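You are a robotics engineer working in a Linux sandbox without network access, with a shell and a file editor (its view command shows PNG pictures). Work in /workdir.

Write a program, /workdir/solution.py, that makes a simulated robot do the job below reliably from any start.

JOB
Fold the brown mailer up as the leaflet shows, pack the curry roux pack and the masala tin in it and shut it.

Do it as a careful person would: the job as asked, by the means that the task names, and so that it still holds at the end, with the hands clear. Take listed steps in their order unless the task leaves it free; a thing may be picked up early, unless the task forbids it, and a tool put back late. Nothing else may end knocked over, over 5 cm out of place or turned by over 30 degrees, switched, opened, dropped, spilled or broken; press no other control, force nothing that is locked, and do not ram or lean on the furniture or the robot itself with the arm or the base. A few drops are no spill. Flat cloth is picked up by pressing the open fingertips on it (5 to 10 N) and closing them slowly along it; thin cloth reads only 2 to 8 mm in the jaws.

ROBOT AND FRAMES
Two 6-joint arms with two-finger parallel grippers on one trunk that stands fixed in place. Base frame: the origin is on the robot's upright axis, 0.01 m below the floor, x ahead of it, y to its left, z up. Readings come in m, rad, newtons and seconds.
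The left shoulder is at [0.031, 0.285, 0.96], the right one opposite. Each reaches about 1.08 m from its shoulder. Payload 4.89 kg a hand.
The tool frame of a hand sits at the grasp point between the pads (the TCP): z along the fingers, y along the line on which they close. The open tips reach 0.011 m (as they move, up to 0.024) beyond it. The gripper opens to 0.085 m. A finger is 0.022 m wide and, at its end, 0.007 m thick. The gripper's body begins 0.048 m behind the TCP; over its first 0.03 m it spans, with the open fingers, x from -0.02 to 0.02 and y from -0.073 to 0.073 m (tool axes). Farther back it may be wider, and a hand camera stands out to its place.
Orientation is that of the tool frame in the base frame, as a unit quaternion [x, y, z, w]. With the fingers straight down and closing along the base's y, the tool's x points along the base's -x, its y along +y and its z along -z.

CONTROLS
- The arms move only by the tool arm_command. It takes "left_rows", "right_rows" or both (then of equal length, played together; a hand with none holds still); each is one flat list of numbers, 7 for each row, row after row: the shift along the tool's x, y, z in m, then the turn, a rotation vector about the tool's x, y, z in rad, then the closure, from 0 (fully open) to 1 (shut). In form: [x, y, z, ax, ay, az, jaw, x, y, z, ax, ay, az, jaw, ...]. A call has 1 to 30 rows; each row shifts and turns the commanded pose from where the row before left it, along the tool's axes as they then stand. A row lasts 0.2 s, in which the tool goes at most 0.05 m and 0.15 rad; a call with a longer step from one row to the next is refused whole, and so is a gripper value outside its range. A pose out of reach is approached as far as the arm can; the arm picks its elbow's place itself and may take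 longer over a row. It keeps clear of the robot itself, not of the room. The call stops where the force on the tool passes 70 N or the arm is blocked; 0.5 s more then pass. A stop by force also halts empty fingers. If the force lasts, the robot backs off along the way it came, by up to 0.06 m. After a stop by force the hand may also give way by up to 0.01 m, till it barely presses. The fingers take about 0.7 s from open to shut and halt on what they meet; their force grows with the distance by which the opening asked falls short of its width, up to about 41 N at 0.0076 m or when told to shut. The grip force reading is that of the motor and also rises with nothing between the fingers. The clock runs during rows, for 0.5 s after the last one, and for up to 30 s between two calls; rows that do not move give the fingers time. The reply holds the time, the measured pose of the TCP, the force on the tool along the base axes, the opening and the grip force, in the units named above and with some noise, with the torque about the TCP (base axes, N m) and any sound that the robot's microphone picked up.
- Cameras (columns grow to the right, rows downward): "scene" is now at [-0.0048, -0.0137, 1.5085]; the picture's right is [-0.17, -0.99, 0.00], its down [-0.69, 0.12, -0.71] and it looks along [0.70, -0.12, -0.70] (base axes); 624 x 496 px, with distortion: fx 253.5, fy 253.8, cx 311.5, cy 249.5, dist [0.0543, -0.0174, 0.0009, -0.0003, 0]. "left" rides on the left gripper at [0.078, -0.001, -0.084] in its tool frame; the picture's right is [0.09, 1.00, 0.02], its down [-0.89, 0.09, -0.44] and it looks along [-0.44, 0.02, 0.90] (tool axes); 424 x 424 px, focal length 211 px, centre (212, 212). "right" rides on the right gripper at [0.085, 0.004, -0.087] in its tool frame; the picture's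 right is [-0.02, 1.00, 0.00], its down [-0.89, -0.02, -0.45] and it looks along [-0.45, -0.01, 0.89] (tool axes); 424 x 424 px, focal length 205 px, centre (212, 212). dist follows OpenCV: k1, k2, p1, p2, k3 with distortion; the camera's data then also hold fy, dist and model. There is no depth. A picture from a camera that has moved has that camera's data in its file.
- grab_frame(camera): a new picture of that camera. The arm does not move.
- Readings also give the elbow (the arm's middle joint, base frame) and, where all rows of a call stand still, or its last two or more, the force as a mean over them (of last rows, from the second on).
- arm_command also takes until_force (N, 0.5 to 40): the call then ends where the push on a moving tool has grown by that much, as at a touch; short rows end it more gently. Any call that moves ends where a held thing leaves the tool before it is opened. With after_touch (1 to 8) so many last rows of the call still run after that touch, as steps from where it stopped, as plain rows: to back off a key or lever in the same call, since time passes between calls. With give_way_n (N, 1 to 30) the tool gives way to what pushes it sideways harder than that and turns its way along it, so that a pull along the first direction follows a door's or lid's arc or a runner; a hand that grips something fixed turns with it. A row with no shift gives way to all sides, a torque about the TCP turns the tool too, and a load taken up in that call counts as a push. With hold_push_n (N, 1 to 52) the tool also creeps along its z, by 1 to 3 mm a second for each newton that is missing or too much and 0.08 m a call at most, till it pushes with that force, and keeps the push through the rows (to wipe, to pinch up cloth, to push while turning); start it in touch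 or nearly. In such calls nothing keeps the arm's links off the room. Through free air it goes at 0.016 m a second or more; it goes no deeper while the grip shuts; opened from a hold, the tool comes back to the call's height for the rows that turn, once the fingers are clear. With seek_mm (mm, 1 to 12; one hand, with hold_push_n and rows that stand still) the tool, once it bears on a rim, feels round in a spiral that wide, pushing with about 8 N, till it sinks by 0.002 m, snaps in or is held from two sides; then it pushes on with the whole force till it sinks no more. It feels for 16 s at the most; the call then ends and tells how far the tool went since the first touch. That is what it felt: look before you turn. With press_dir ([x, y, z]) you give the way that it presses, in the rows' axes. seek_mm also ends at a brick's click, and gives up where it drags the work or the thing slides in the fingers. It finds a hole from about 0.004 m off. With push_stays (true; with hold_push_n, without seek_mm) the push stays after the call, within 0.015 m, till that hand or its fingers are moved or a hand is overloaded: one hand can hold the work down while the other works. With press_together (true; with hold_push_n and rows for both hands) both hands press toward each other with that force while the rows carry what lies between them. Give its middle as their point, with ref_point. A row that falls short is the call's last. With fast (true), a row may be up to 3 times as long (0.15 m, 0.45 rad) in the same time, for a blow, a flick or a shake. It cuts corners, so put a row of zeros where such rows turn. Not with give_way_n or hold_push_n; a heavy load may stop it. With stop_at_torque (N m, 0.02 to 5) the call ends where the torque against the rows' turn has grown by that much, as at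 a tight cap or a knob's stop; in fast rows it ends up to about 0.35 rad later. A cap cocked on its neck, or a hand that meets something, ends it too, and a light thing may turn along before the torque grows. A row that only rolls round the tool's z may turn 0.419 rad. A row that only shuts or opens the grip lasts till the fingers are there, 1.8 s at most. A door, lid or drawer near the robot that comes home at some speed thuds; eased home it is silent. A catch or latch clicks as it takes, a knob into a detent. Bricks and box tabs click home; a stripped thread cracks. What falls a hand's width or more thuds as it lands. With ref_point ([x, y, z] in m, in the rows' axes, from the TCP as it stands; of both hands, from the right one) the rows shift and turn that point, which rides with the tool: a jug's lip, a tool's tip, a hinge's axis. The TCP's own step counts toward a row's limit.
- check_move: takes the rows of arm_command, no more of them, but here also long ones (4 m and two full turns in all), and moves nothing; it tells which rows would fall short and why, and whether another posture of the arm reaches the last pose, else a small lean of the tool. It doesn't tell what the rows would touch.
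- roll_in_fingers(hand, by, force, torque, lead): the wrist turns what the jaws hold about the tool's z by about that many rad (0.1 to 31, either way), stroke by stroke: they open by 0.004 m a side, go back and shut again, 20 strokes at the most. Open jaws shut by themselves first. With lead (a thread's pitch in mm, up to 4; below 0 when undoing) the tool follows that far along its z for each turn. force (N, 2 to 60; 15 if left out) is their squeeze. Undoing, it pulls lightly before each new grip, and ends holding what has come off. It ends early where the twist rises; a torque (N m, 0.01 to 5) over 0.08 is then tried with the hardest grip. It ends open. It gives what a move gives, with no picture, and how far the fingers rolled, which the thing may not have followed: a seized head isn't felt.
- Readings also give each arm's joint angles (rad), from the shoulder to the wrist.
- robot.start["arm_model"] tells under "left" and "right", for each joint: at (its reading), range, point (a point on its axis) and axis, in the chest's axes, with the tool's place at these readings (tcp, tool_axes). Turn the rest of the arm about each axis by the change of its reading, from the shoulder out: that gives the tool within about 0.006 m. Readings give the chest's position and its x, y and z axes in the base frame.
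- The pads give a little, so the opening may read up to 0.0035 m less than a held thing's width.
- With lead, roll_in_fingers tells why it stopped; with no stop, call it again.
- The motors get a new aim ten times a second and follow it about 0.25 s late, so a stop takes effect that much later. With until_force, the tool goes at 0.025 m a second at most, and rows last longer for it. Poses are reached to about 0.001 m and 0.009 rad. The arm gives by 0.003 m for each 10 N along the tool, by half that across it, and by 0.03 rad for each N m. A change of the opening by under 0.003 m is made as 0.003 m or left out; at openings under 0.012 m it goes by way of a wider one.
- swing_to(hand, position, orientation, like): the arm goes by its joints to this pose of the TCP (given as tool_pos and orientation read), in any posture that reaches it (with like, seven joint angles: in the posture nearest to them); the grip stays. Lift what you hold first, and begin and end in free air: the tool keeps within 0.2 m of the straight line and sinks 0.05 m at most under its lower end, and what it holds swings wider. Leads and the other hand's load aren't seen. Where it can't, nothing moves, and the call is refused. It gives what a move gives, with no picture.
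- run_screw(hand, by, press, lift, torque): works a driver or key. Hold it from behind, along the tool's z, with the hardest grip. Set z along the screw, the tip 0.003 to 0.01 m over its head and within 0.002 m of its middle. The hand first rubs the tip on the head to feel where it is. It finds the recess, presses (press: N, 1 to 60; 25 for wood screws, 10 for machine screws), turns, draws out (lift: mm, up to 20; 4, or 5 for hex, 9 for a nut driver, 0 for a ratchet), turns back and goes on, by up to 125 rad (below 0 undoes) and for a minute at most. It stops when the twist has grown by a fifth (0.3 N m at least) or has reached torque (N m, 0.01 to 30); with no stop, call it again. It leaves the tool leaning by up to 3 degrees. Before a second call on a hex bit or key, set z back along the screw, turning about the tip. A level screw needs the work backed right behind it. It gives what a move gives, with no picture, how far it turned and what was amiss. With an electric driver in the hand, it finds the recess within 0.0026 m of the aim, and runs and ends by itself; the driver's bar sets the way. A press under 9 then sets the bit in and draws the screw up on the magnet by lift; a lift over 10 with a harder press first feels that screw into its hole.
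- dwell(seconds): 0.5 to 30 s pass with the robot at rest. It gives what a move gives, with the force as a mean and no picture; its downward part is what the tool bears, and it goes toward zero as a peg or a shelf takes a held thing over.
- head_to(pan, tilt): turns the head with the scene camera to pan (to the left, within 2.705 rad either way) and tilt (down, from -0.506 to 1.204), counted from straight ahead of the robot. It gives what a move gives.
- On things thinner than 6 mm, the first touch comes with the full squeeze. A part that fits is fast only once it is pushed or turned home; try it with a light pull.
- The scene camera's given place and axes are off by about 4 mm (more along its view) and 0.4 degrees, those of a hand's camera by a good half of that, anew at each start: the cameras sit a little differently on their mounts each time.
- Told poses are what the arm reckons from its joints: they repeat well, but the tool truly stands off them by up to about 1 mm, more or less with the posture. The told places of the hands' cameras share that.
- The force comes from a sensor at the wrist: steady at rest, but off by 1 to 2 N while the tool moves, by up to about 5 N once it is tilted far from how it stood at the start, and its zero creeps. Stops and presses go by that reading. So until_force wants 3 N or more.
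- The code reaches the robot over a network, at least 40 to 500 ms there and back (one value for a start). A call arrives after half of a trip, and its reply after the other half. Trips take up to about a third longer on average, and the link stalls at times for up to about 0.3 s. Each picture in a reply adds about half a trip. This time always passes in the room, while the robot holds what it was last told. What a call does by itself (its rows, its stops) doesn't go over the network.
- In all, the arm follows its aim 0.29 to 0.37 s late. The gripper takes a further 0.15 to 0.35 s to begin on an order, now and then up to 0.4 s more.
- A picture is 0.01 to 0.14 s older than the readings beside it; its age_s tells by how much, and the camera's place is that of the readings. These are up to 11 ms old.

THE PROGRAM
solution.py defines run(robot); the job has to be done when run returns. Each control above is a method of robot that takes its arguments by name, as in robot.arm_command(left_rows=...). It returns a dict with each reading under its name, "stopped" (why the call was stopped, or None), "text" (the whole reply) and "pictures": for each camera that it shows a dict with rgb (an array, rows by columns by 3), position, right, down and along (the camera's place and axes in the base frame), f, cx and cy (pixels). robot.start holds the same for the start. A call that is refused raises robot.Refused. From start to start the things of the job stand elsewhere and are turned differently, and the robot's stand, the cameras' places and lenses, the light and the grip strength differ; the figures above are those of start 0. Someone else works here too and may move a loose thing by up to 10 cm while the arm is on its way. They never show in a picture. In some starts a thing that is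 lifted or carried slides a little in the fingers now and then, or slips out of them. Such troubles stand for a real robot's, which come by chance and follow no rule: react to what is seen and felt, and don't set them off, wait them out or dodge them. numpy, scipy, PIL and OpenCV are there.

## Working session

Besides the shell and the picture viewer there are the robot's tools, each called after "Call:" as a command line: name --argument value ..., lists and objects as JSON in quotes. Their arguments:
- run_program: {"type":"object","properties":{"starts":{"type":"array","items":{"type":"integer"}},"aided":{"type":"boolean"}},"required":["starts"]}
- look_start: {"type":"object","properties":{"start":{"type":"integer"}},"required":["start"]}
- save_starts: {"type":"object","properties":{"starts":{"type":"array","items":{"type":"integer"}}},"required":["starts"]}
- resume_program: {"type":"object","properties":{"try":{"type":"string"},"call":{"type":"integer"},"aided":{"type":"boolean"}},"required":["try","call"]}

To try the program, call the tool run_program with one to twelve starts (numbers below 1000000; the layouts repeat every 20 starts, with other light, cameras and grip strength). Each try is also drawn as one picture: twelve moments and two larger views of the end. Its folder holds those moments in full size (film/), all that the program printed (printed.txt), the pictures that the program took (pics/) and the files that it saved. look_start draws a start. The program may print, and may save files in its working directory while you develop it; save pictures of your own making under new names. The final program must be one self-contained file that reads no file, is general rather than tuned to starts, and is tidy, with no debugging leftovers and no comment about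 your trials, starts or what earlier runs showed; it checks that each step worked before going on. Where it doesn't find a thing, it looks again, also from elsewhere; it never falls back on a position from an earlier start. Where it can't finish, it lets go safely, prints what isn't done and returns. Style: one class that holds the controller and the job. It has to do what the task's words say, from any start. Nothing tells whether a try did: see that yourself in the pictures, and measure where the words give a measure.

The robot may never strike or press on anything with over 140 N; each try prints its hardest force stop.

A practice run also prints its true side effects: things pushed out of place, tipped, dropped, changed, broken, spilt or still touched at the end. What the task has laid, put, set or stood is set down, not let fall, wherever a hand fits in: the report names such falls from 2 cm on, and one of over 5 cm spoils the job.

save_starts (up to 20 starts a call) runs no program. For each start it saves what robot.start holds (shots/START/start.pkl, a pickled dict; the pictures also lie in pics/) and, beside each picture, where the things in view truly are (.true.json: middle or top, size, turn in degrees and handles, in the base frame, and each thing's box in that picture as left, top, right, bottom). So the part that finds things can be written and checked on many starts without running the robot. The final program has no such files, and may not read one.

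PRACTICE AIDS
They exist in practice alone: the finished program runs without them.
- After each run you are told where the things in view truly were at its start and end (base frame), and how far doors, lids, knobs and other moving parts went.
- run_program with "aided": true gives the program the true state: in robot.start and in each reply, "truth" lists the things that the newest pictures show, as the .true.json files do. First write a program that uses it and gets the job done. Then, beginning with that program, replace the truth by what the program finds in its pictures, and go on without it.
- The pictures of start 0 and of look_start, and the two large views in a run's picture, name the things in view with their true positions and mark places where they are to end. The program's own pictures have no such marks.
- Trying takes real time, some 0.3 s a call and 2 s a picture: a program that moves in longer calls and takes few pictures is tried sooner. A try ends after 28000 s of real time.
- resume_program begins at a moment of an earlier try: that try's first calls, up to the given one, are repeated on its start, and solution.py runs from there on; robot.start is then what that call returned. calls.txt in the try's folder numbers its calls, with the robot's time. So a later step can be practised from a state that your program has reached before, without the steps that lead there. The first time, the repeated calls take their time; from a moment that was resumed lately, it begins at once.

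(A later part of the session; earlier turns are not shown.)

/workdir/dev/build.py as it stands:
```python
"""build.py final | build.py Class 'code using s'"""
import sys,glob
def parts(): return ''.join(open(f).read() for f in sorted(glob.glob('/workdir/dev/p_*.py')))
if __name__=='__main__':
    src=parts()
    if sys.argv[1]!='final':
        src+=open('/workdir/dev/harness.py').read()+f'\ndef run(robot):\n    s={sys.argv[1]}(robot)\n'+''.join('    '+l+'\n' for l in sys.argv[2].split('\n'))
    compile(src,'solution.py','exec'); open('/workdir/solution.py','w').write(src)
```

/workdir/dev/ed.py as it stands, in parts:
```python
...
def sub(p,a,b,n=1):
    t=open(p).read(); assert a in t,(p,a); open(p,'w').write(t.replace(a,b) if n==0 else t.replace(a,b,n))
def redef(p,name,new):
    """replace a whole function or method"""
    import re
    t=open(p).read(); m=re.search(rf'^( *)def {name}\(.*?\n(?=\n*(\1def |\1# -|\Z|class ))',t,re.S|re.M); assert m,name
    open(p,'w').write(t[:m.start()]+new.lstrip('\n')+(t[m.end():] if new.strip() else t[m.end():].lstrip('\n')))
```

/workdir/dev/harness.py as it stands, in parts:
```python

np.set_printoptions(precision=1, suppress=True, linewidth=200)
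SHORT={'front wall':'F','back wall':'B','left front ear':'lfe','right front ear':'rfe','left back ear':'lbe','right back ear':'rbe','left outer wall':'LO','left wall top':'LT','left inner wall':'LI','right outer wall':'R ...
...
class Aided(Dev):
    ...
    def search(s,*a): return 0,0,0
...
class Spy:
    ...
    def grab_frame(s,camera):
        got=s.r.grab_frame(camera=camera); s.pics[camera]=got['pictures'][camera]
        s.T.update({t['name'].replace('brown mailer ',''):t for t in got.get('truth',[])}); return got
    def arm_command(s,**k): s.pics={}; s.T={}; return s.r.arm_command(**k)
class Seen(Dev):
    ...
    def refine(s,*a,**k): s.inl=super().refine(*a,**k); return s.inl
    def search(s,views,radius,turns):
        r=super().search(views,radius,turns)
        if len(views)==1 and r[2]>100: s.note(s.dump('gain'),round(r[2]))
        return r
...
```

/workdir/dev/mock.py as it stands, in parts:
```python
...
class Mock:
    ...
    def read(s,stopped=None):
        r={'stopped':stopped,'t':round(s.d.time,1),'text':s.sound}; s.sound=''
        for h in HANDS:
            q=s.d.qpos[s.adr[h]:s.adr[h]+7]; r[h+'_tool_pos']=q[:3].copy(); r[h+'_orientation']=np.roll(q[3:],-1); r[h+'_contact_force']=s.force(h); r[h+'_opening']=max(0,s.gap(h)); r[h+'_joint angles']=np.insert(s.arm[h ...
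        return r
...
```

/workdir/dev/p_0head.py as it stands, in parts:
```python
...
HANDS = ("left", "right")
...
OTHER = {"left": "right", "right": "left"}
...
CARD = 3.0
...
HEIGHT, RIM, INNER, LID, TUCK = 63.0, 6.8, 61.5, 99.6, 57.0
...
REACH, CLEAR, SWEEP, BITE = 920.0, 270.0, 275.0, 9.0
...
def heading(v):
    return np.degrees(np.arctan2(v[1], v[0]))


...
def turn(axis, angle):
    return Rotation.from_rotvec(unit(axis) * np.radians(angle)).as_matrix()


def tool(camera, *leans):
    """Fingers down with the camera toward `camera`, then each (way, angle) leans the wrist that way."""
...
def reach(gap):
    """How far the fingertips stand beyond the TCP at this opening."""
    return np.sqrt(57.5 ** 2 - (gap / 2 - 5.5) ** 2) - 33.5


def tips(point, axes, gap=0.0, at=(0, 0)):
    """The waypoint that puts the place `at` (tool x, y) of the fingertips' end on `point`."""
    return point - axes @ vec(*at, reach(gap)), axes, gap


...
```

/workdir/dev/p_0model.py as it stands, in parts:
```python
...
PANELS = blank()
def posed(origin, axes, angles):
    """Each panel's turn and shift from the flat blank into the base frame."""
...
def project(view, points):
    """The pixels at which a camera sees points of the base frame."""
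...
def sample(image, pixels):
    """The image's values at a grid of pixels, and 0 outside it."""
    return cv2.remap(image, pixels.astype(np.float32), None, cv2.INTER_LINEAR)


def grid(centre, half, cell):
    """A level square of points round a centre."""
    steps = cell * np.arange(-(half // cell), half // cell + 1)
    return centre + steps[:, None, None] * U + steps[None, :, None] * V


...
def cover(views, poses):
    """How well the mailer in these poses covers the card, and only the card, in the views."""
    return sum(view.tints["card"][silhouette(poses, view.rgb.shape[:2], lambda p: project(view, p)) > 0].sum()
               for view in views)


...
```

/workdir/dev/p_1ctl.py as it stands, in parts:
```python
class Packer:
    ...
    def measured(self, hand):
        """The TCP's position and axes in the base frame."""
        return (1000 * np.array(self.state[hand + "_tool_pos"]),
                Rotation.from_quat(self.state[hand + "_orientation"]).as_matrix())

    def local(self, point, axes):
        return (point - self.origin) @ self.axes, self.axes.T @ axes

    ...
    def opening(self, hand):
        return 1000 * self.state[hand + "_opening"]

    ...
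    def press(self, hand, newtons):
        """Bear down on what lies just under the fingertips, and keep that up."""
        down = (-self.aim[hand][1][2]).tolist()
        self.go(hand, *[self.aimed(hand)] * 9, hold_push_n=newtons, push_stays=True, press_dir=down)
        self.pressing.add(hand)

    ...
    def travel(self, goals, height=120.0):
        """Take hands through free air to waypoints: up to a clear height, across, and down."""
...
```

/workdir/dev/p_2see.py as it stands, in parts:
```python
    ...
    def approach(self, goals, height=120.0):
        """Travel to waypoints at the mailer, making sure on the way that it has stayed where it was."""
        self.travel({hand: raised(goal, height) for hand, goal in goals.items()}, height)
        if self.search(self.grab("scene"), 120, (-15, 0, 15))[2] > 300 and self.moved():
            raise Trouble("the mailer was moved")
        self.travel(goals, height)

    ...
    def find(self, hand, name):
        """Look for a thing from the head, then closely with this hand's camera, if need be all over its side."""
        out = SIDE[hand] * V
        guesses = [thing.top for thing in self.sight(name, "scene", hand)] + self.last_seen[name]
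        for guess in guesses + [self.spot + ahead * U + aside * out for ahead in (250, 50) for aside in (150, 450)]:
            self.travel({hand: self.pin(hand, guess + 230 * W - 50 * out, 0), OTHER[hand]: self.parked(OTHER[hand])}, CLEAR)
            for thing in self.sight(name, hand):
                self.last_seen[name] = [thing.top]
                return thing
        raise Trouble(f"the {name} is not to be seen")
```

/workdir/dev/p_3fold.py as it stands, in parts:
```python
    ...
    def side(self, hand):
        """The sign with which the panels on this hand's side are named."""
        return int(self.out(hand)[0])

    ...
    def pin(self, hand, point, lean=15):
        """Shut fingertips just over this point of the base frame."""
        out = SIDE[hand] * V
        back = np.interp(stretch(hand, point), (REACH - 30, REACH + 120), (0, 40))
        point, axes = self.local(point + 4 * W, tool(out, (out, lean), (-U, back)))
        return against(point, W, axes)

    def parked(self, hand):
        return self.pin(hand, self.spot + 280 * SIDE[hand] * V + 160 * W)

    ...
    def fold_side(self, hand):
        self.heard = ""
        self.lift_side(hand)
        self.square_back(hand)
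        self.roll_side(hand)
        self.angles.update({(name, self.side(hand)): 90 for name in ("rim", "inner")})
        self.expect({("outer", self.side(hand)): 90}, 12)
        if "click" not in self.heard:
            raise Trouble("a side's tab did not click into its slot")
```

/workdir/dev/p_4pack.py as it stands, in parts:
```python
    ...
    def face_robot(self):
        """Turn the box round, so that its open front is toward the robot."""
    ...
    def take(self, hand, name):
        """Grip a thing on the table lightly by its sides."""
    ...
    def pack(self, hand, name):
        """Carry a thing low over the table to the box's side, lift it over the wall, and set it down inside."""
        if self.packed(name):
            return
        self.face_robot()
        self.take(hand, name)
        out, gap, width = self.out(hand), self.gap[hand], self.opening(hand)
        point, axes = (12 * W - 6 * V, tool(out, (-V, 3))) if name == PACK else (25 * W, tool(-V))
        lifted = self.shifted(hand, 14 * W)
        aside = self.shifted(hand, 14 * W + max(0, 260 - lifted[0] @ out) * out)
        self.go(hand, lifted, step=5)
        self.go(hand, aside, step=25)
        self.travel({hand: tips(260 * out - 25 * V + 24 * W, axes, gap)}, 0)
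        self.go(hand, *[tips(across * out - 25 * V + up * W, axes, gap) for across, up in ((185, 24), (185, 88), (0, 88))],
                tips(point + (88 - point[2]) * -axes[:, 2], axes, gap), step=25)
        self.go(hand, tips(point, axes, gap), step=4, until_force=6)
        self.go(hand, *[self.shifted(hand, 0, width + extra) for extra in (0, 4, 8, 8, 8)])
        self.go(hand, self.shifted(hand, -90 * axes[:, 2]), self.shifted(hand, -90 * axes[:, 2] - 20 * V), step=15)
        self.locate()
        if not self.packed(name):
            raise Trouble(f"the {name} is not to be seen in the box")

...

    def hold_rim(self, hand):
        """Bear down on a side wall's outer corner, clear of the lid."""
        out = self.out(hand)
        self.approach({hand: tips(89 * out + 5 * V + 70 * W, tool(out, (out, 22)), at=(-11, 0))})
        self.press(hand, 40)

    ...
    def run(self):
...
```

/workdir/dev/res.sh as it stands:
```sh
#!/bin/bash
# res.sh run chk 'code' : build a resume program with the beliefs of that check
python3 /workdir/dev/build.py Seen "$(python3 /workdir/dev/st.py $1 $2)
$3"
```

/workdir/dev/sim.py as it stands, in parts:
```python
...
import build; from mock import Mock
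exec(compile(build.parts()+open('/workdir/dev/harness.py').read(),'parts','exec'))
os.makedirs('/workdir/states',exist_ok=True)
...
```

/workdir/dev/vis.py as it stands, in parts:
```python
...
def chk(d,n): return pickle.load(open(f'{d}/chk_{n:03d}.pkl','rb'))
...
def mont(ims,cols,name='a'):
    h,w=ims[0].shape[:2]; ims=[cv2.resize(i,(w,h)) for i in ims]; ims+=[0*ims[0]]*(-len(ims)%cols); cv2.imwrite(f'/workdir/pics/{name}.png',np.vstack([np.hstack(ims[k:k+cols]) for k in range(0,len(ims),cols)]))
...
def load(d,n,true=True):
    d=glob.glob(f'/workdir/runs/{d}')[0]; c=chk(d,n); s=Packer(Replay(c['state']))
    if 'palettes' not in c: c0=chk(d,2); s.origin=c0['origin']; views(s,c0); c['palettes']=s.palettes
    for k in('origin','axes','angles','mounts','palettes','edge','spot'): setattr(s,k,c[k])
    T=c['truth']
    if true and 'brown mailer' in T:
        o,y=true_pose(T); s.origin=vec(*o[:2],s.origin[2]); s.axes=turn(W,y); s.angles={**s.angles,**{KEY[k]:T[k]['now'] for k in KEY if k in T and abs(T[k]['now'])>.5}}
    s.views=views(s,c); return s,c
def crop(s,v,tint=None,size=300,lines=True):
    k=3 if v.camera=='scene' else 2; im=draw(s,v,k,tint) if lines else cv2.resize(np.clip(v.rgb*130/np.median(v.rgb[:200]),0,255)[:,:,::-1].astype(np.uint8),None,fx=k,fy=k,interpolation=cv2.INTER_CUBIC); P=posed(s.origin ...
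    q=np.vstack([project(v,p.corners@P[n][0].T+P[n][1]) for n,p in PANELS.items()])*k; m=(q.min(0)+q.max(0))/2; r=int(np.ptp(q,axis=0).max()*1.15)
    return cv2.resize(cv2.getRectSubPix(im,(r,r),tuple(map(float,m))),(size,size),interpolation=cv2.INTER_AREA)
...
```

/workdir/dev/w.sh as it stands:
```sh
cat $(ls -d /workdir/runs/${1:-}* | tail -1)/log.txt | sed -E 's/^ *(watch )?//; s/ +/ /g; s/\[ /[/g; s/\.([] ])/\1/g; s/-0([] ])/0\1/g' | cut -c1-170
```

```bash
cd /workdir && cat dev/st.py dev/ed.py && python3 - <<'E'
import re
p='/workdir/dev/harness.py'; t=open(p).read()
t=t.replace("for t in got.get('truth',[])}); return got","for t in got.get('truth',[]) if t['name']!='lid'}); return got")
t=t.replace("np.set_printoptions(","float32=np.float32\nnp.set_printoptions(")
open(p,'w').write(t)
E
sh dev/res.sh 033_start37 22 's.first=9; s.last=10; s.watch=("pack",); s.cams=("scene","left"); s.run()'
```

```text
"""st.py run_dir_glob chk -> code that restores the beliefs at that check (stdout), call number (stderr)"""
import sys,glob,pickle,numpy as np
d=sorted(glob.glob(f'/workdir/runs/{sys.argv[1]}*'))[0]; c=pickle.load(open(f'{d}/chk_{int(sys.argv[2]):03d}.pkl','rb'))
print('s.restore('+','.join(f'{k}={c[k]!r}' for k in('origin','axes','angles','mounts','palettes','edge','spot')).replace('\n','').replace('array(','np.array(')+')')
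print(d,[l.strip() for l in open(d+'/calls.txt') if abs(float(l.split()[1])-c['state']['t'])<.35],file=sys.stderr)
H,M,C,S,F,P=[f'/workdir/dev/p_{n}.py' for n in('0head','0model','1ctl','2see','3fold','4pack')]
def sub(p,a,b,n=1):
    t=open(p).read(); assert a in t,(p,a); open(p,'w').write(t.replace(a,b) if n==0 else t.replace(a,b,n))
def redef(p,name,new):
    """replace a whole function or method"""
    import re
    t=open(p).read(); m=re.search(rf'^( *)def {name}\(.*?\n(?=\n*(\1def |\1# -|\Z|class ))',t,re.S|re.M); assert m,name
    open(p,'w').write(t[:m.start()]+new.lstrip('\n')+(t[m.end():] if new.strip() else t[m.end():].lstrip('\n')))/workdir/runs/033_start37 ['356 817.5 s arm_command']
```

Call:
resume_program --try "033_start37" --call 356 --aided true

```text
start 37: the program ran to its end; ended at 906 s after 82 calls; force stops 0; side effects: none; picture: runs/035_start37/film.png
truly, at the start (base frame, m): brown mailer middle [0.859, 0.063, 0.749], turned 86.0 degrees; curry roux pack middle [1.03, 0.409, 0.756], turned 180.0 degrees; brown mailer inside top [0.855, 0.063, 0.75], turned 86.0 degrees; masala tin middle [0.954, -0.317, 0.757], turned 0.0 degrees; brown mailer left lid wing middle [0.688, -0.03, 0.749], turned to 0.0 degrees (shut 90.0, open 0.0); brown mailer left back ear middle [0.77, -0.043, 0.749], turned to 0.0 degrees (shut 90.0, open 0.0); lid middle [0.314, 0.951, 0.811], turned -91.0 degrees; brown mailer left inner wall middle [0.845, -0.13, 0.749], turned to -0.0 degrees (shut 90.0, open 0.0); brown mailer tuck flap middle [0.618, 0.081, 0.749], turned to -0.0 degrees (shut 90.0, open 0.0); brown mailer left wall top middle [0.848, -0.097, 0.749], turned to -0.0 degrees (shut 90.0, open 0.0); brown mailer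 lid middle [0.695, 0.075, 0.749], turned to -0.0 degrees (shut 90.0, open 0.0); brown mailer left outer wall middle [0.85, -0.062, 0.749], turned to -0.0 degrees (shut 90.0, open 0.0); onion jar middle [0.314, 0.951, 0.771], turned -91.0 degrees; brown mailer back wall middle [0.776, 0.069, 0.749], turned to -0.0 degrees (shut 90.0, open 0.0)
truly, at the end (base frame, m): brown mailer middle [0.738, -0.003, 0.749], turned -88.0 degrees; curry roux pack middle [0.737, -0.002, 0.759], turned 92.0 degrees; brown mailer inside top [0.742, -0.003, 0.75], turned -88.0 degrees; masala tin middle [0.954, -0.317, 0.757], turned 0.0 degrees; brown mailer tuck flap middle [0.794, -0.001, 0.939], turned to 0.9 degrees (shut 90.0, open 0.0); brown mailer right lid wing middle [0.795, -0.106, 0.862], turned to 0.0 degrees (shut 90.0, open 0.0); brown mailer left lid wing middle [0.79, 0.104, 0.862], turned to -1.2 degrees (shut 90.0, open 0.0); brown mailer lid middle [0.792, -0.001, 0.862], turned to -1.0 degrees (shut 90.0, open 0.0); brown mailer right wall top middle [0.741, -0.093, 0.812], turned to 92.0 degrees (shut 90.0, open 0.0); brown mailer left wall top middle [0.736, 0.087, 0.812], turned to 93.1 degrees (shut 90.0, open 0.0); brown mailer right outer wall middle [0.741, -0.096, 0.781], turned to 89.6 degrees (shut 90.0, open 0.0); brown mailer right inner wall middle [0.741, -0.089, 0.781], turned to 87.3 degrees (shut 90.0, open 0.0); brown mailer left outer wall middle [0.735, 0.091, 0.781], turned to 89.6 degrees (shut 90.0, open 0.0); brown mailer left inner wall middle [0.736, 0.084, 0.781], turned to 86.3 degrees (shut 90.0, open 0.0); brown mailer left front ear middle [0.706, 0.086, 0.779], turned to 89.5 degrees (shut 90.0, open 0.0); brown mailer back wall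 middle [0.79, -0.001, 0.78], turned to 89.1 degrees (shut 90.0, open 0.0)
truly, parts that move: brown mailer left lid wing turns from 90 (shut) to 0 (open) degrees: 0 at the start, -1.4 to 0 on the way, -1.2 at the end; brown mailer left back ear turns from 90 (shut) to 0 (open) degrees: 0 at the start, 0 to 89.5 on the way, 89.5 at the end; brown mailer left inner wall turns from 90 (shut) to 0 (open) degrees: -0 at the start, -0 to 86.3 on the way, 86.3 at the end; brown mailer tuck flap turns from 90 (shut) to 0 (open) degrees: -0 at the start, -0 to 1 on the way, 0.9 at the end; brown mailer left wall top turns from 90 (shut) to 0 (open) degrees: -0 at the start, -0 to 93.1 on the way, 93.1 at the end; brown mailer lid turns from 90 (shut) to 0 (open) degrees: -0 at the start, -3.6 to -0 on the way, -1 at the end; brown mailer left outer wall turns from 90 (shut) to 0 (open) degrees: -0 at the start, -0 to 89.6 on the way, 89.6 at the end; brown mailer back wall turns from 90 (shut) to 0 (open) degrees: -0 at the start, -0 to 89.5 on the way, 89.1 at the end
```

```bash
cd /workdir && sh dev/w.sh
```

```text
== packing the curry roux pack 817.5 maxF 0
[817.5] 1 curry sl 1 [0 -3] 126 62 at [1030 409 756] 0
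823.6 find 5 RT:93 RO:90 RI:86 B:90 F:90 LT:93 #2 l[1 -2 1]g0 r[2 -1 -1]g0 cur[-410 262 8 90 0] mas[316 185 9 90 0]
[823.6] 3 curry l 1 [1 -2] 121 60 at [1030 409 756] 0
828.1 take 6 #4 l[1 -1 2]g0
830.0 take 6 #5 l[1 -1 0]g0
833.5 slide 2 #6 l[1 -5 14]g0
837.0 slide 3 LO:90 LI:86 #7 l[2 5 13]g0 cur[-412 144 8 90 0]
839.5 slide 5 #8 l[1 0 0]g0
842.6 slide 5 #9 l[1 0 0]g0
[842.6] 10 curry sl 2 [0 -2] 118 60 at [911 411 756] 0
848.0 find 5 #11 l[1 0 0]g0 r[2 0 -1]g0
[848.0] 12 curry l 1 [1 -2] 121 61 at [911 411 756] 0
854.3 take 13 #13 l[1 0 1]g80
[854.3] 14 curry l 1 [0 -3] 118 57 at [911 411 756] 0
859.1 take 19 #15 l[0 0 0]g80
861.6 take 22 #16 l[0 -1 0]g60
864.2 take 22 #17 l[0 0 0]g57
866.7 take 22 #18 l[-1 0 1]g56 cur[-410 143 8 90 0]
869.6 take 22 #19 l[0 0 1]g55
871.9 pack 10 #20 l[0 -1 -1]g55 cur[-410 143 23 90 0]
873.8 pack 11 #21 l[1 -1 -1]g55
878.7 pack 12 lfe:90 #22 l[0 0 0]g55 cur[-260 -26 24 0 3]
880.7 pack 12 #23 l[0 1 0]g55
885.4 pack 13 #24 l[0 -1 0]g55 cur[-1 -11 87 0 3]
890.9 pack 15 lid:-4 rfe:90 #25 l[0 0 1]g55 cur[-1 -7 18 0 3]
893.6 pack 16 B:86 rbe:89 lbe:89 #26 l[0 0 -1]g62 bro[-1 -2 1 0 0] cur[-2 -7 11 0 0]
896.9 pack 17 F:88 #27 l[1 0 -1]g62 bro[-1 -27 91 0 0] cur[-2 -32 101 0 0]
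t 902.5 TEXT ['heard: thud']
902.5 look 7 B:89 #28 l[1 -1 0]g0 r[2 -1 -1]g0 bro[1 -30 1 2 0] cur[0 -31 11 2 0]
904.4 look 7 #29 l[1 0 0]g0
[904.4] 30 loc 355 d [2 -42] 1 err [0.6 -11.4 1.1] -0.6
packed curry [-2 10 11] 0
```

```bash
cd /workdir && cat dev/v1.py dev/vis.py dev/tv.py && python3 dev/v1.py 035 25 26 27
```

```text
exec(open('/workdir/dev/vis.py').read())
ims=[]
for n in map(int,sys.argv[2:]):
    s,c=load(sys.argv[1],n)
    for v in s.views: ims+=[crop(s,v,None,260,False),crop(s,v,'card',260)]
mont(ims,6)
"""offline vision test bed"""
import sys,pickle,glob,time; sys.path.insert(0,'/workdir/dev')
import build
exec(compile(build.parts(),'parts','exec')); np.set_printoptions(precision=1,suppress=True,linewidth=220)
class Replay:
    def __init__(s,state): s.start=state
    def grab_frame(s,camera): return {'pictures':s.pics}
def chk(d,n): return pickle.load(open(f'{d}/chk_{n:03d}.pkl','rb'))
def views(s,c): s.robot.pics=c['pics']; return s.grab(*c['pics'])
def draw(s,v,k=2,tint=None):
    im=np.clip(v.rgb*130/np.median(v.rgb[:200]),0,255) if not tint else np.dstack([127+127*v.tints[tint]]*3)
    im=cv2.resize(im[:,:,::-1].astype(np.uint8),None,fx=k,fy=k,interpolation=cv2.INTER_CUBIC); P=posed(s.origin,s.axes,s.angles)
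    for n,p in PANELS.items(): cv2.polylines(im,[np.int32(16*((project(v,p.corners@P[n][0].T+P[n][1])+.5)*k-.5))],True,(255,0,0),1,16,4)
    for q in outline(v,P,2.5)[2]: cv2.circle(im,tuple(np.int32((q+.5)*k)),1,(0,255,0),-1)
    return im
def mont(ims,cols,name='a'):
    h,w=ims[0].shape[:2]; ims=[cv2.resize(i,(w,h)) for i in ims]; ims+=[0*ims[0]]*(-len(ims)%cols); cv2.imwrite(f'/workdir/pics/{name}.png',np.vstack([np.hstack(ims[k:k+cols]) for k in range(0,len(ims),cols)]))
def true_pose(T):
    P={'brown mailer':(0,0),'front wall':(0,-51.6),'back wall':(0,51.6),'left outer wall':(-93.2,0),'right outer wall':(93.2,0)}
    for n,sg in(('left',-1),('right',1)):
        if n+' outer wall' in T: P[n+' wall top']=((93.2+63*cos(T[n+' outer wall']['now']))*sg,0)
    P={k:v for k,v in P.items() if k in T}
    a=np.array([complex(*P[k]) for k in P]); b=np.array([complex(*T[k].get('pivot',T[k]['centre'])[:2])*1000 for k in P])
    z=np.sum((b-b.mean())*np.conj(a-a.mean())); z/=abs(z); c=b.mean()-z*a.mean()
    return np.array([c.real,c.imag,T['brown mailer']['foot_top_z'][0]*1000]),np.degrees(np.angle(z))
KEY={'front wall':'front','back wall':'back','lid':'lid','tuck flap':'tuck'}
for n_,g_ in(('left',-1),('right',1)): KEY.update({f'{n_} {a}':(b,g_) for a,b in(('front ear',)*2,('back ear',)*2,('outer wall','outer'),('wall top','rim'),('inner wall','inner'),('lid wing','wing'))})
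def load(d,n,true=True):
    d=glob.glob(f'/workdir/runs/{d}')[0]; c=chk(d,n); s=Packer(Replay(c['state']))
    if 'palettes' not in c: c0=chk(d,2); s.origin=c0['origin']; views(s,c0); c['palettes']=s.palettes
    for k in('origin','axes','angles','mounts','palettes','edge','spot'): setattr(s,k,c[k])
    T=c['truth']
    if true and 'brown mailer' in T:
        o,y=true_pose(T); s.origin=vec(*o[:2],s.origin[2]); s.axes=turn(W,y); s.angles={**s.angles,**{KEY[k]:T[k]['now'] for k in KEY if k in T and abs(T[k]['now'])>.5}}
    s.views=views(s,c); return s,c
def crop(s,v,tint=None,size=300,lines=True):
    k=3 if v.camera=='scene' else 2; im=draw(s,v,k,tint) if lines else cv2.resize(np.clip(v.rgb*130/np.median(v.rgb[:200]),0,255)[:,:,::-1].astype(np.uint8),None,fx=k,fy=k,interpolation=cv2.INTER_CUBIC); P=posed(s.origin,s.axes,s.angles)
    q=np.vstack([project(v,p.corners@P[n][0].T+P[n][1]) for n,p in PANELS.items()])*k; m=(q.min(0)+q.max(0))/2; r=int(np.ptp(q,axis=0).max()*1.15)
    return cv2.resize(cv2.getRectSubPix(im,(r,r),tuple(map(float,m))),(size,size),interpolation=cv2.INTER_AREA)
def shot(f):
    import json; j=json.load(open(f[:-4]+'.json')); j['rgb']=cv2.imread(f)[:,:,::-1]; return j
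"""tv.py run.. : refit each saved locate from disturbed beliefs; prints pose error and verified creases"""
exec(open('/workdir/dev/vis.py').read())
EXP={'front':88,'back':88,'front ear':95,'back ear':95,'outer':90,'wing':100,'lid':90}
for d in [x for a in sys.argv[1:] for x in sorted(glob.glob('/workdir/runs/'+a))]:
    d=d.split('/')[-1]; prev=None; out=[]; E=[]
    for n in range(2,len(glob.glob(f'/workdir/runs/{d}/chk_*'))+1):
        if chk('/workdir/runs/'+d,n)['tag']!='loc': continue
        s,c=load(d,n); o,a,A=s.origin,s.axes,dict(s.angles)
        for k in KEY:
            if k in c['truth']: A[KEY[k]]=c['truth'][k]['now']*(abs(c['truth'][k]['now'])>3)
        prev=prev or A; base=lambda k:k if isinstance(k,str) else k[0]
        cr=[k for k in A if base(k) in EXP and A[k]-prev[k]>40]
        s.angles={**A,'back':prev['back'],'front':prev['front'],**{k:EXP[base(k)] for k in cr}}; s.origin=o+(9,-7,0); s.axes=turn(W,3)@a
        ok=s.fit(cr,140,40); e=np.r_[((s.origin-o)@a)[:2],heading(a.T@s.axes@U)]; E.append(e)
        if abs(e).max()>1.5 or not ok: out.append(f'#{n}{e}{"" if ok else "FAIL"}')
        out+=[f'{base(k)}={s.angles[k]:.0f}/{A[k]:.0f}' for k in cr+[k for k in('front','back') if abs(s.angles[k]-A[k])>5 and k not in cr]]
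        if cr and 'neg' in dir():
            s,_=load(d,last); s.angles={**prev,**{k:EXP[base(k)] for k in cr}}; s.fit(cr,140,40); out.append('('+','.join(f'{s.angles[k]:.0f}' for k in cr)+')')
        prev=A; last=n; neg=1
    print(d,'rms',np.sqrt(np.mean(np.square(E),0)),*out)Traceback (most recent call last):
  File "/workdir/dev/v1.py", line 4, in <module>
    s,c=load(sys.argv[1],n)
        ~~~~^^^^^^^^^^^^^^^
  File "<string>", line 29, in load
IndexError: list index out of range
```

View /workdir/pics/a.png

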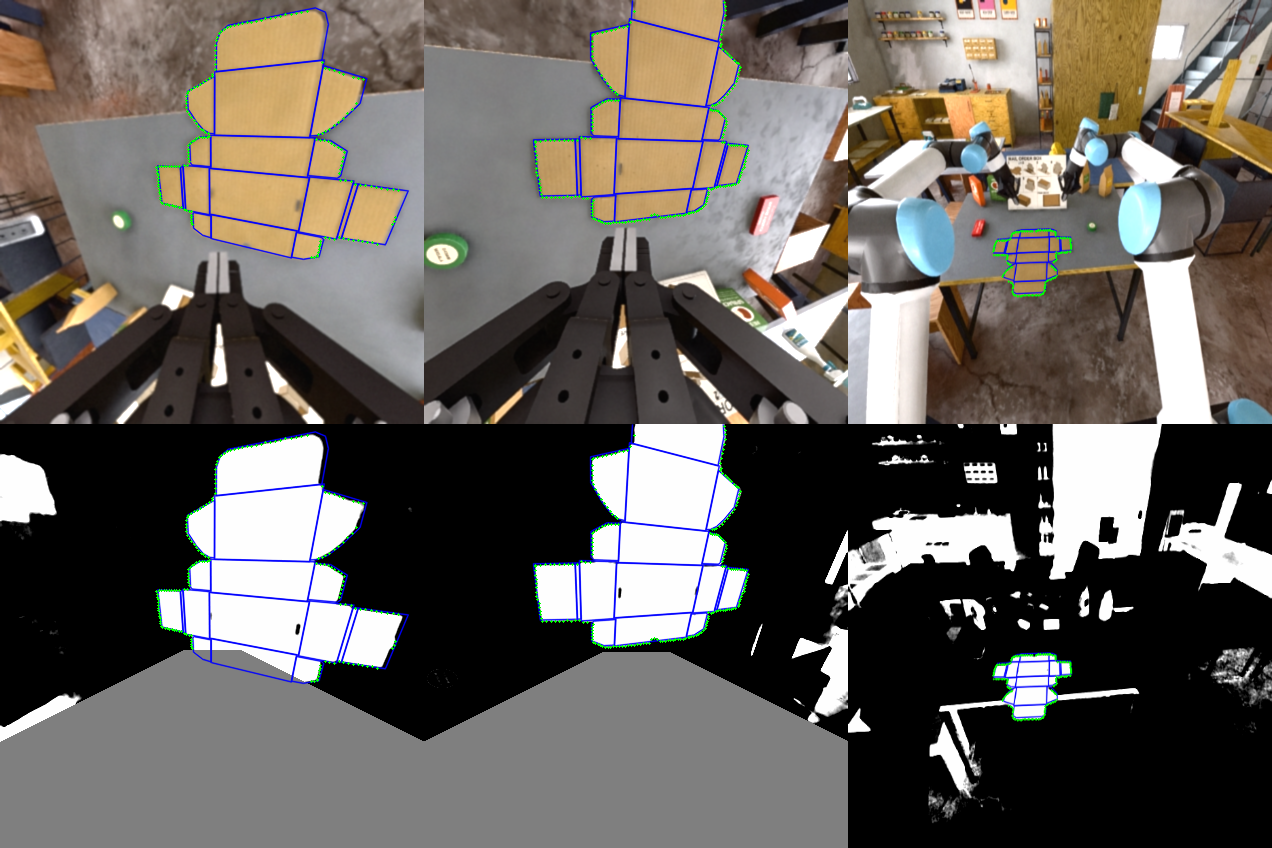

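```bash
cd /workdir && cat > /tmp/a.py <<'E'
exec(open('/workdir/dev/vis.py').read())
ims=[]
for n in (24,25,26):
    s,c=load('035*',n,False)
    for v in s.views:
        if v.camera=='left': ims.append(np.clip(v.rgb*1.2,0,255)[:,:,::-1].astype(np.uint8))
    p,R=s.local(*s.measured('left')); print(n,'tips',p+R[:,2]*reach(s.opening('left')),'tcp',p,R[:,2],s.opening('left'),c['state']['left_finger_force'])
s,c=load('035*',30,False)
print(s.angles)
for v in s.views: ims.append(crop(s,v,None,424))
mont(ims,3)
E
python3 /tmp/a.py
```

```text
24 tips [  0.6 -11.4  88.4] tcp [  0.6 -12.4 107.9] [ 0.   0.1 -1. ] 55.1 11.6
25 tips [ 0.5 -7.3 20.3] tcp [ 0.5 -8.3 39.8] [ 0.   0.1 -1. ] 55.1 11.4
26 tips [ 0.2 -7.2 20.7] tcp [ 0.2 -8.2 38.6] [ 0.   0.1 -1. ] 62.1 0.1
{'floor': 0.0, 'front': np.float64(82.81539027193335), 'back': np.float64(85.59226540216478), 'lid': 0.0, 'tuck': 0.0, ('front ear', 1): np.float64(101.33870321395406), ('back ear', 1): np.float64(95.0), ('outer', 1): np.float64(89.82476934131654), ('rim', 1): 90, ('inner', 1): 90, ('wing', 1): 0.0, ('front ear', -1): np.float64(101.30447804107072), ('back ear', -1): np.float64(93.90150192721133), ('outer', -1): np.float64(89.25457678865226), ('rim', -1): 90, ('inner', -1): 90, ('wing', -1): 0.0}
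```

View /workdir/pics/a.png

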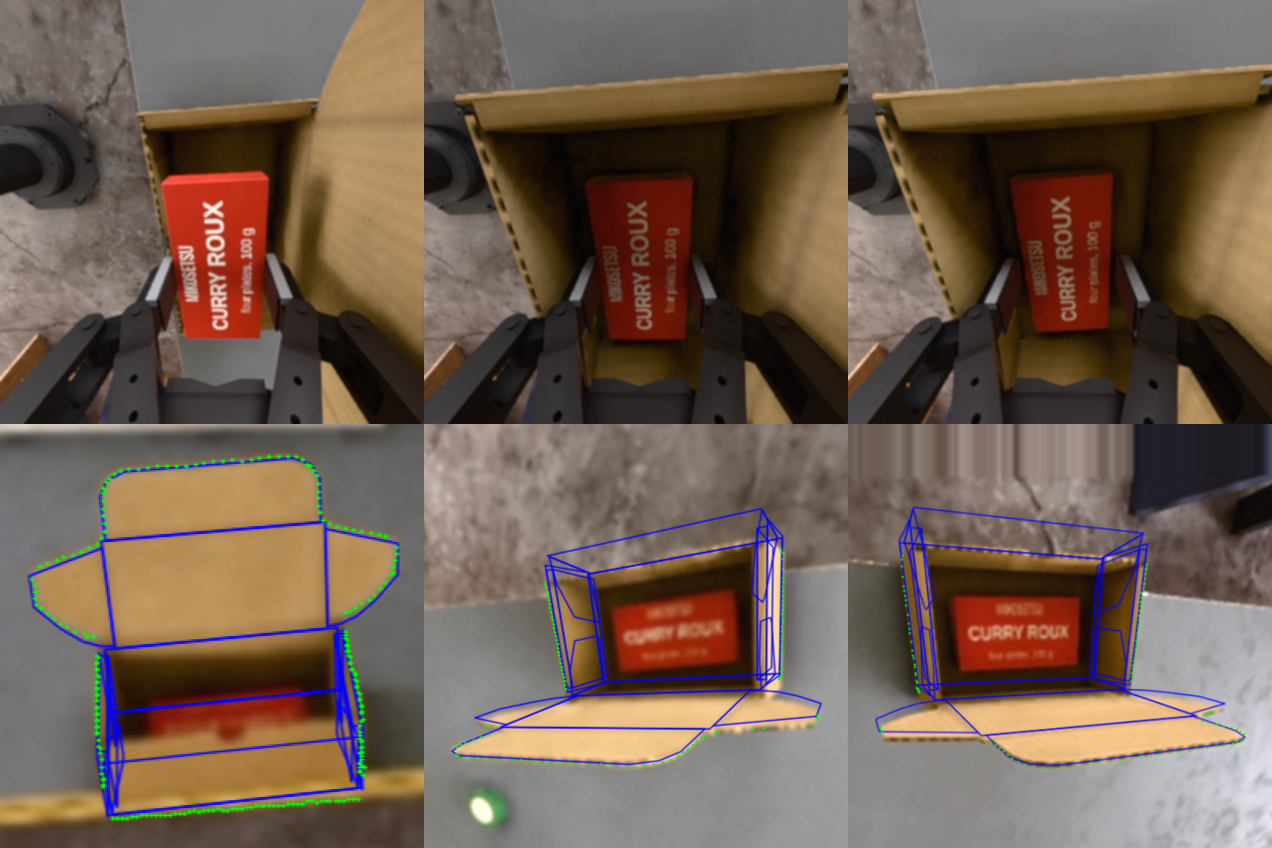

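```bash
cd /workdir
cat > /tmp/a.py <<'E'
exec(open('/workdir/dev/vis.py').read())
s,c=load('035*',30,True); o,a=s.origin,s.axes
ims=[crop(s,v,'card',424) for v in s.views]
t=time.time(); print(s.refine(s.views),(s.origin-o)@a,time.time()-t)
s.origin=o+(30,0,0); r=s.search(s.views,140,range(-40,41,4)); print((r[0]-o)@a,heading(a.T@r[1]@U))
for v in s.views: r=s.search([v],140,range(-40,41,4)); print(v.camera,(r[0]-o)@a,heading(a.T@r[1]@U))
for d in (-16,-12,-8,-4,4,8,12,16):
    s.origin,s.axes=o+d*a[:,1],a; print(d,s.refine(s.views),(s.origin-o)@a)
mont(ims,3)
E
python3 /tmp/a.py
```

```text
467 [ 0.5 -0.2  0. ] 0.12821030616760254
[  3.3 -22.1   0. ] -0.4065052357344708
scene [  3.4 -18.1   0. ] -0.4065052357344708
left [  3.3 -22.1   0. ] -0.4065052357344708
right [ -0.7 -22.    0. ] -0.4065052357344708
-16 253 [  0.5 -14.5   0. ]
-12 247 [  0.6 -11.    0. ]
-8 464 [ 0.5 -0.2  0. ]
-4 466 [ 0.5 -0.2  0. ]
4 464 [ 0.5 -0.2  0. ]
8 303 [0.6 6.4 0. ]
12 308 [0.7 6.8 0. ]
16 311 [0.7 6.8 0. ]
```

View /workdir/pics/a.png

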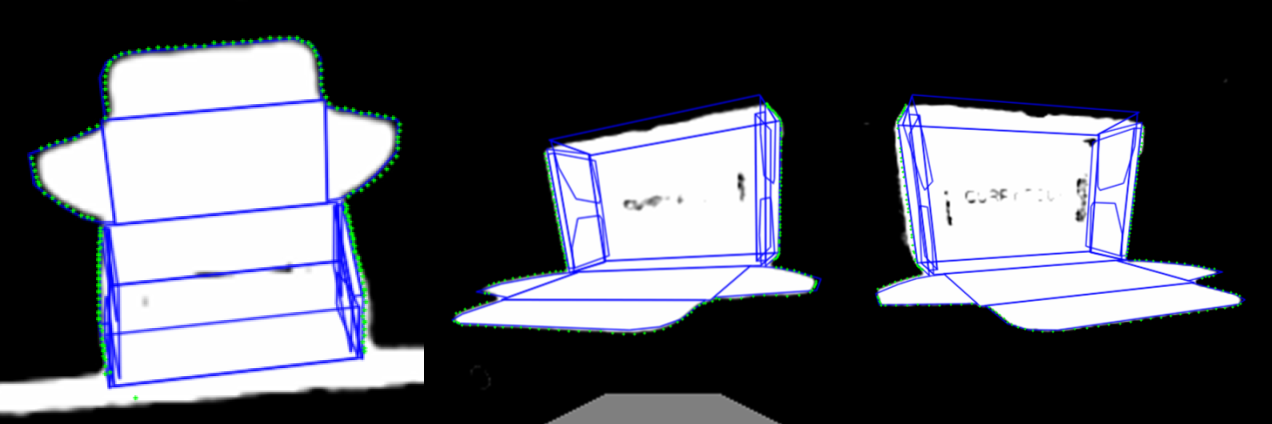

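```bash
cd /workdir && python3 - <<'E'
exec(open('dev/ed.py').read())
redef(S,'search','''
    def search(self, views, radius, turns):
        """The origin and axes near the known ones at which the mailer fits best, and how much better that is."""
        cell, half, best, known = 4, 340, (-np.inf,), 0
        top = max(slab[:, 2].max() for slab in slabs(posed(0 * W, self.axes, self.angles)))
        centre = self.origin + 0.6 * max(0, top - HEIGHT / 2) * W
        cards = [sample(view.tints["card"], project(view, grid(centre, half + radius, cell))) for view in views]
        for angle in turns:
            axes = turn(W, angle) @ self.axes
            poses, scores = posed(self.origin, axes, self.angles), 0
            for view, card in zip(views, cards):
                def cast(points):
                    rays = points - view.position
                    level = view.position + rays * (centre - view.position)[2] / np.minimum(rays[:, 2:], -20)
                    return (level - centre + half)[:, 1::-1] / cell

                mask = np.float32(silhouette(poses, (2 * half // cell + 1,) * 2, cast))
                scores += cv2.matchTemplate(card, 2 * mask - cv2.dilate(mask, np.ones((9, 9))), cv2.TM_CCORR)
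            place = grid(self.origin, radius, cell)[np.unravel_index(scores.argmax(), scores.shape)]
            best = max(best, (scores.max(), place, axes), key=lambda fit: fit[0])
            known = scores[radius // cell, radius // cell] if angle == 0 else known
        return *best[1:], best[0] - known
''')
redef(M,'silhouette','''
def slabs(poses):
    """The corners of each panel's two faces."""
    return [np.r_[part.corners - CARD / 2 * W, part.corners + CARD / 2 * W] @ poses[name][0].T + poses[name][1]
            for name, part in PANELS.items()]


def silhouette(poses, shape, to_pixels):
    """The mask that the mailer covers in an image."""
    mask = np.zeros(shape, np.uint8)
    for slab in slabs(poses):
        cv2.fillConvexPoly(mask, cv2.convexHull(np.int32(16 * to_pixels(slab))), 1, shift=4)
    return mask
''')
redef(S,'fit','''
    def fit(self, creases, radius, swing):
        """Fit the mailer's pose, its loose walls and these creases to the last views; False if it fits badly."""
        def likelihood(angle):
            poses = posed(self.origin, self.axes, {**self.angles, name: angle})
            return cover(self.views, poses) - 0.7 * abs(angle - self.angles[name])

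        locked = self.angles["inner", 1] == self.angles["inner", -1] == 90
        walls = [name for name in ("back", "front") if self.angles[name] and name not in creases and not locked]
        for radius, swing, step in ((radius, swing, 4), (48, 6, 2)):
            self.origin, self.axes, _ = self.search(self.views, radius, range(-swing, swing + 1, step))
        for names in (walls, walls + creases):
            self.origin, self.axes, _ = self.search(self.views, 24, (-2, 0, 2))
            self.refine(self.views, walls)
            for name in names:
                self.angles[name] = max(range(-31, 131, 3), key=likelihood)
        origin, axes, angles, fits = self.origin, self.axes, self.angles, []
        for shift in (0, 8, -8):
            self.origin, self.axes, self.angles = origin + shift * axes @ V, axes, angles
            fits.append((self.refine(self.views, walls + creases), self.origin, self.axes, self.angles))
        count, self.origin, self.axes, self.angles = max(fits, key=lambda fit: fit[0])
        return count > 150
''')
E
cat > dev/ts.py <<'E'
"""ts.py run.. : stress test, refit each saved locate from beliefs up to 100 mm and 25 deg off"""
exec(open('/workdir/dev/vis.py').read())
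from multiprocessing import Pool
def one(a):
    d,n=a; rng=np.random.default_rng(n)
    s,c=load(d,n)
    if sum(k in c['truth'] for k in('brown mailer','front wall','back wall','left outer wall','right outer wall'))<2: return
    o,a=s.origin,s.axes
    for g in(1,-1):
        if s.angles['inner',g]>80: s.angles['inner',g]=90
    if s.angles['inner',1]==s.angles['inner',-1]==90: s.angles.update(front=89.5,back=89.5)
    s.origin=o+turn(W,rng.uniform(0,360))@U*rng.uniform(20,100); s.axes=turn(W,rng.uniform(-25,25))@a
    t=time.process_time(); ok=s.fit([],140,40); e=np.r_[((s.origin-o)@a)[:2],heading(a.T@s.axes@U)]
    return d,n,ok,e,time.process_time()-t
cv2.setNumThreads(1)
J=[(x.split('/')[-1],n) for a in sys.argv[1:] for x in sorted(glob.glob('/workdir/runs/'+a)) for n in range(2,len(glob.glob(x+'/chk_*'))+1) if chk(x,n)['tag']=='loc']
R=[r for r in Pool().map(one,J) if r]
print(len(R),'rms',np.sqrt(np.mean([r[3]**2 for r in R],0)),'t',np.mean([r[4] for r in R]))
for r in R:
    if abs(r[3]).max()>2 or not r[2]: print(*r[:4])
E
nproc; OMP_NUM_THREADS=1 python3 dev/ts.py '031*' '033*' '035*'
```

```text
2
103 rms [0.6 0.9 0.2] t 1.0513818627184466
031_start14 63 True [-0.7 -4.4 -0.1]
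031_start14 64 True [-0.6 -3.2  0.3]
033_start37 38 True [ 0.8 -2.1 -0.4]
033_start38 23 True [-0.4 -3.2  0.1]
```

```bash
cd /workdir && sh dev/w.sh 033_start38 | sed -n '/== the first two/,/== packing the curry/p'; sh dev/w.sh 033_start37 | sed -n '/== the first two/,/== packing the curry/p'
```

```text
== the first two ears 257.2 maxF 25
[325.8] 16 loc 635 d [0 1] 0 err [0.6 0.2 -0.5] 0.1 B=74/73 rfe=104/100 rbe=91/75
== the other two ears 325.8 maxF 7
[394.9] 17 loc 590 d [0 -1] 0 err [0.9 0.3 -0.5] 0.0 lfe=95/99 lbe=84/78 lw=0/8
== the first side 394.9 maxF 8
[401.0] 18 gain 115
434.9 lw:32
438.9 lw:13
[486.6] 19 loc 521 d [-5 -1] -1 err [0.9 0.5 -0.5] 0.2 lbe=84/96 LO=52/52 LT=90/39 LI=90/60
TROUBLE 486.6 Trouble("the crease ('outer', -1) stands at 52 degrees")
[492.7] 20 loc 543 d [0 0] 0 err [0.7 0.5 -0.5] 0.0
== the first side 492.7 maxF 23
t 568.9 TEXT ['heard: click']
[586.3] 21 loc 530 d [-2 -2] 0 err [0.7 1 -0.5] -0.4 B=90/88 lfe=95/90 lbe=84/90 LO=89/90 LT=90/92 LI=90/87
== the second side 586.3 maxF 17
t 662.4 TEXT ['heard: click']
[678.9] 22 loc 511 d [3 0] 0 err [1.1 0.7 -0.5] 0.3 rfe=104/90 rbe=91/90 RO=91/90 RT=90/93 RI=90/86
== packing the curry roux pack 678.9 maxF 15
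== the first two ears 415.8 maxF 24
[490.6] 18 loc 597 d [-2 0] 0 err [-1.4 -0.3 1.1] 0.0 B=77/77 rfe=101/100 rbe=95/94
== the other two ears 490.6 maxF 6
[564.9] 19 loc 566 d [1 0] 0 err [-0.8 -0.2 1.1] -0.1 lfe=101/100 lbe=94/94
== the first side 564.9 maxF 6
t 656.7 TEXT ['heard: click']
[676.4] 20 loc 545 d [0 -1] 0 err [-0.9 1.1 1.1] -0.6 B=91/89 lfe=101/90 LO=89/90 LT=90/93 LI=90/86
== the second side 676.4 maxF 19
t 769.2 TEXT ['heard: click']
[789.7] 21 loc 617 d [0 1] -1 err [-0.8 0.2 1.1] -0.1 rfe=101/90 RO=90/90 RT=90/93 RI=90/86
== packing the curry roux pack 789.7 maxF 19
```

```bash
cd /workdir && python3 - <<'E'
exec(open('dev/ed.py').read())
sub(S,"""            self.travel({hand: self.pin(hand, guess + 230 * W - 50 * out, 0), OTHER[hand]: self.parked(OTHER[hand])}, CLEAR)
""","""            idle = {other: self.parked(other) for other in HANDS if other not in self.pressing}
            self.travel({**idle, hand: self.pin(hand, guess + 230 * W - 50 * out, 0)}, CLEAR)
""")
sub(P,"""        self.face_robot()
        self.take(hand, name)
""","""        self.face_robot()
        self.hold_rim(OTHER[hand], 12)
        self.take(hand, name)
""")
sub(P,"for extra in (0, 4, 8, 8, 8)","for extra in (0, 4, 7.5, 7.5, 7.5)")
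redef(P,'hold_rim','''
    def hold_rim(self, hand, newtons=40):
        """Bear down on a side wall's outer corner, clear of the lid."""
        out = self.out(hand)
        self.approach({hand: tips(89 * out + 5 * V + 70 * W, tool(out, (out, 22)), at=(-11, 0))})
        self.press(hand, newtons)
''')
sub(F,"""        self.angles.update({(name, self.side(hand)): 90 for name in ("rim", "inner")})
""","""        self.angles.update({(name, self.side(hand)): 90 for name in ("rim", "inner", "front ear", "back ear")}, front=89.5, back=89.5)
""")
E
sh dev/res.sh 033_start38 17 's.first=7; s.last=8; s.watch=("side",); s.cams=("scene","right")
t=s.steps()[0]
try: t[1](*t[2:])
except Trouble: pass'
```

```text
/workdir/runs/033_start38 ['162 394.9 s arm_command', '163 394.9 s grab_frame', '164 395.0 s grab_frame', '165 395.1 s grab_frame']
```

Call:
resume_program --try "033_start38" --call 162 --aided true

```text
start 38: the program ran to its end; ended at 490 s after 92 calls; force stops 0; side effects: none; picture: runs/036_start38/film.png
truly, at the start (base frame, m): brown mailer middle [0.708, 0.088, 0.74], turned -78.0 degrees; curry roux pack middle [0.79, 0.337, 0.747], turned -33.0 degrees; brown mailer inside top [0.712, 0.089, 0.742], turned -78.0 degrees; masala tin middle [0.879, -0.151, 0.748], turned 2.0 degrees; brown mailer right inner wall middle [0.75, -0.101, 0.74], turned to -0.0 degrees (shut 90.0, open 0.0); brown mailer right wall top middle [0.742, -0.068, 0.74], turned to -0.0 degrees (shut 90.0, open 0.0); brown mailer left inner wall middle [0.666, 0.277, 0.74], turned to -0.0 degrees (shut 90.0, open 0.0); brown mailer right front ear middle [0.652, -0.04, 0.74], turned to -0.0 degrees (shut 90.0, open 0.0); brown mailer right outer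 wall middle [0.735, -0.034, 0.74], turned to -0.0 degrees (shut 90.0, open 0.0); brown mailer left wall top middle [0.674, 0.244, 0.74], turned to -0.0 degrees (shut 90.0, open 0.0); brown mailer left outer wall middle [0.681, 0.21, 0.74], turned to -0.0 degrees (shut 90.0, open 0.0); brown mailer left front ear middle [0.604, 0.18, 0.74], turned to -0.0 degrees (shut 90.0, open 0.0); brown mailer right back ear middle [0.812, -0.005, 0.74], turned to 0.0 degrees (shut 90.0, open 0.0); brown mailer left back ear middle [0.763, 0.215, 0.74], turned to 0.0 degrees (shut 90.0, open 0.0); brown mailer front wall middle [0.627, 0.07, 0.74], turned to 0.0 degrees (shut 90.0, open 0.0); brown mailer right lid wing middle [0.891, 0.02, 0.74], turned to 0.0 degrees (shut 90.0, open 0.0)
truly, at the end (base frame, m): brown mailer middle [0.712, -0.006, 0.74], turned 102.0 degrees; curry roux pack middle [0.79, 0.337, 0.747], turned -33.0 degrees; brown mailer inside top [0.708, -0.007, 0.742], turned 102.0 degrees; masala tin middle [0.881, -0.244, 0.748], turned 2.0 degrees; brown mailer tuck flap middle [0.626, -0.023, 0.928], turned to 1.1 degrees (shut 90.0, open 0.0); brown mailer left lid wing middle [0.666, -0.122, 0.852], turned to 12.3 degrees (shut 90.0, open 0.0); brown mailer right lid wing middle [0.619, 0.082, 0.851], turned to 0.5 degrees (shut 90.0, open 0.0); brown mailer lid middle [0.64, -0.021, 0.851], turned to 0.4 degrees (shut 90.0, open 0.0); brown mailer left inner wall middle [0.733, -0.109, 0.812], turned to 60.9 degrees (shut 90.0, open 0.0); brown mailer left back ear middle [0.695, -0.099, 0.774], turned to 96.0 degrees (shut 90.0, open 0.0); brown mailer right back ear middle [0.658, 0.08, 0.774], turned to 75.6 degrees (shut 90.0, open 0.0); brown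 mailer right front ear middle [0.724, 0.084, 0.771], turned to 100.0 degrees (shut 90.0, open 0.0); brown mailer left outer wall middle [0.734, -0.116, 0.765], turned to 52.1 degrees (shut 90.0, open 0.0); brown mailer left front ear middle [0.758, -0.085, 0.771], turned to 99.0 degrees (shut 90.0, open 0.0); brown mailer back wall middle [0.655, -0.017, 0.771], turned to 78.7 degrees (shut 90.0, open 0.0); brown mailer front wall middle [0.763, 0.004, 0.772], turned to 89.4 degrees (shut 90.0, open 0.0)
truly, parts that move: brown mailer right inner wall turns from 90 (shut) to 0 (open) degrees: -0 at the start, -0 to -0 on the way, -0 at the end; brown mailer right wall top turns from 90 (shut) to 0 (open) degrees: -0 at the start, -0 to -0 on the way, -0 at the end; brown mailer left inner wall turns from 90 (shut) to 0 (open) degrees: -0 at the start, -0 to 113.9 on the way, 60.9 at the end; brown mailer right front ear turns from 90 (shut) to 0 (open) degrees: -0 at the start, -41.5 to 167.5 on the way, 100 at the end; brown mailer right outer wall turns from 90 (shut) to 0 (open) degrees: -0 at the start, -0 to 0.8 on the way, 0.1 at the end; brown mailer left wall top turns from 90 (shut) to 0 (open) degrees: -0 at the start, -0 to 71.2 on the way, 38.4 at the end; brown mailer left outer wall turns from 90 (shut) to 0 (open) degrees: -0 at the start, -0.1 to 91 on the way, 52.1 at the end; brown mailer left front ear turns from 90 (shut) to 0 (open) degrees: -0 at the start, -41.5 to 166.9 on the way, 99 at the end
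```

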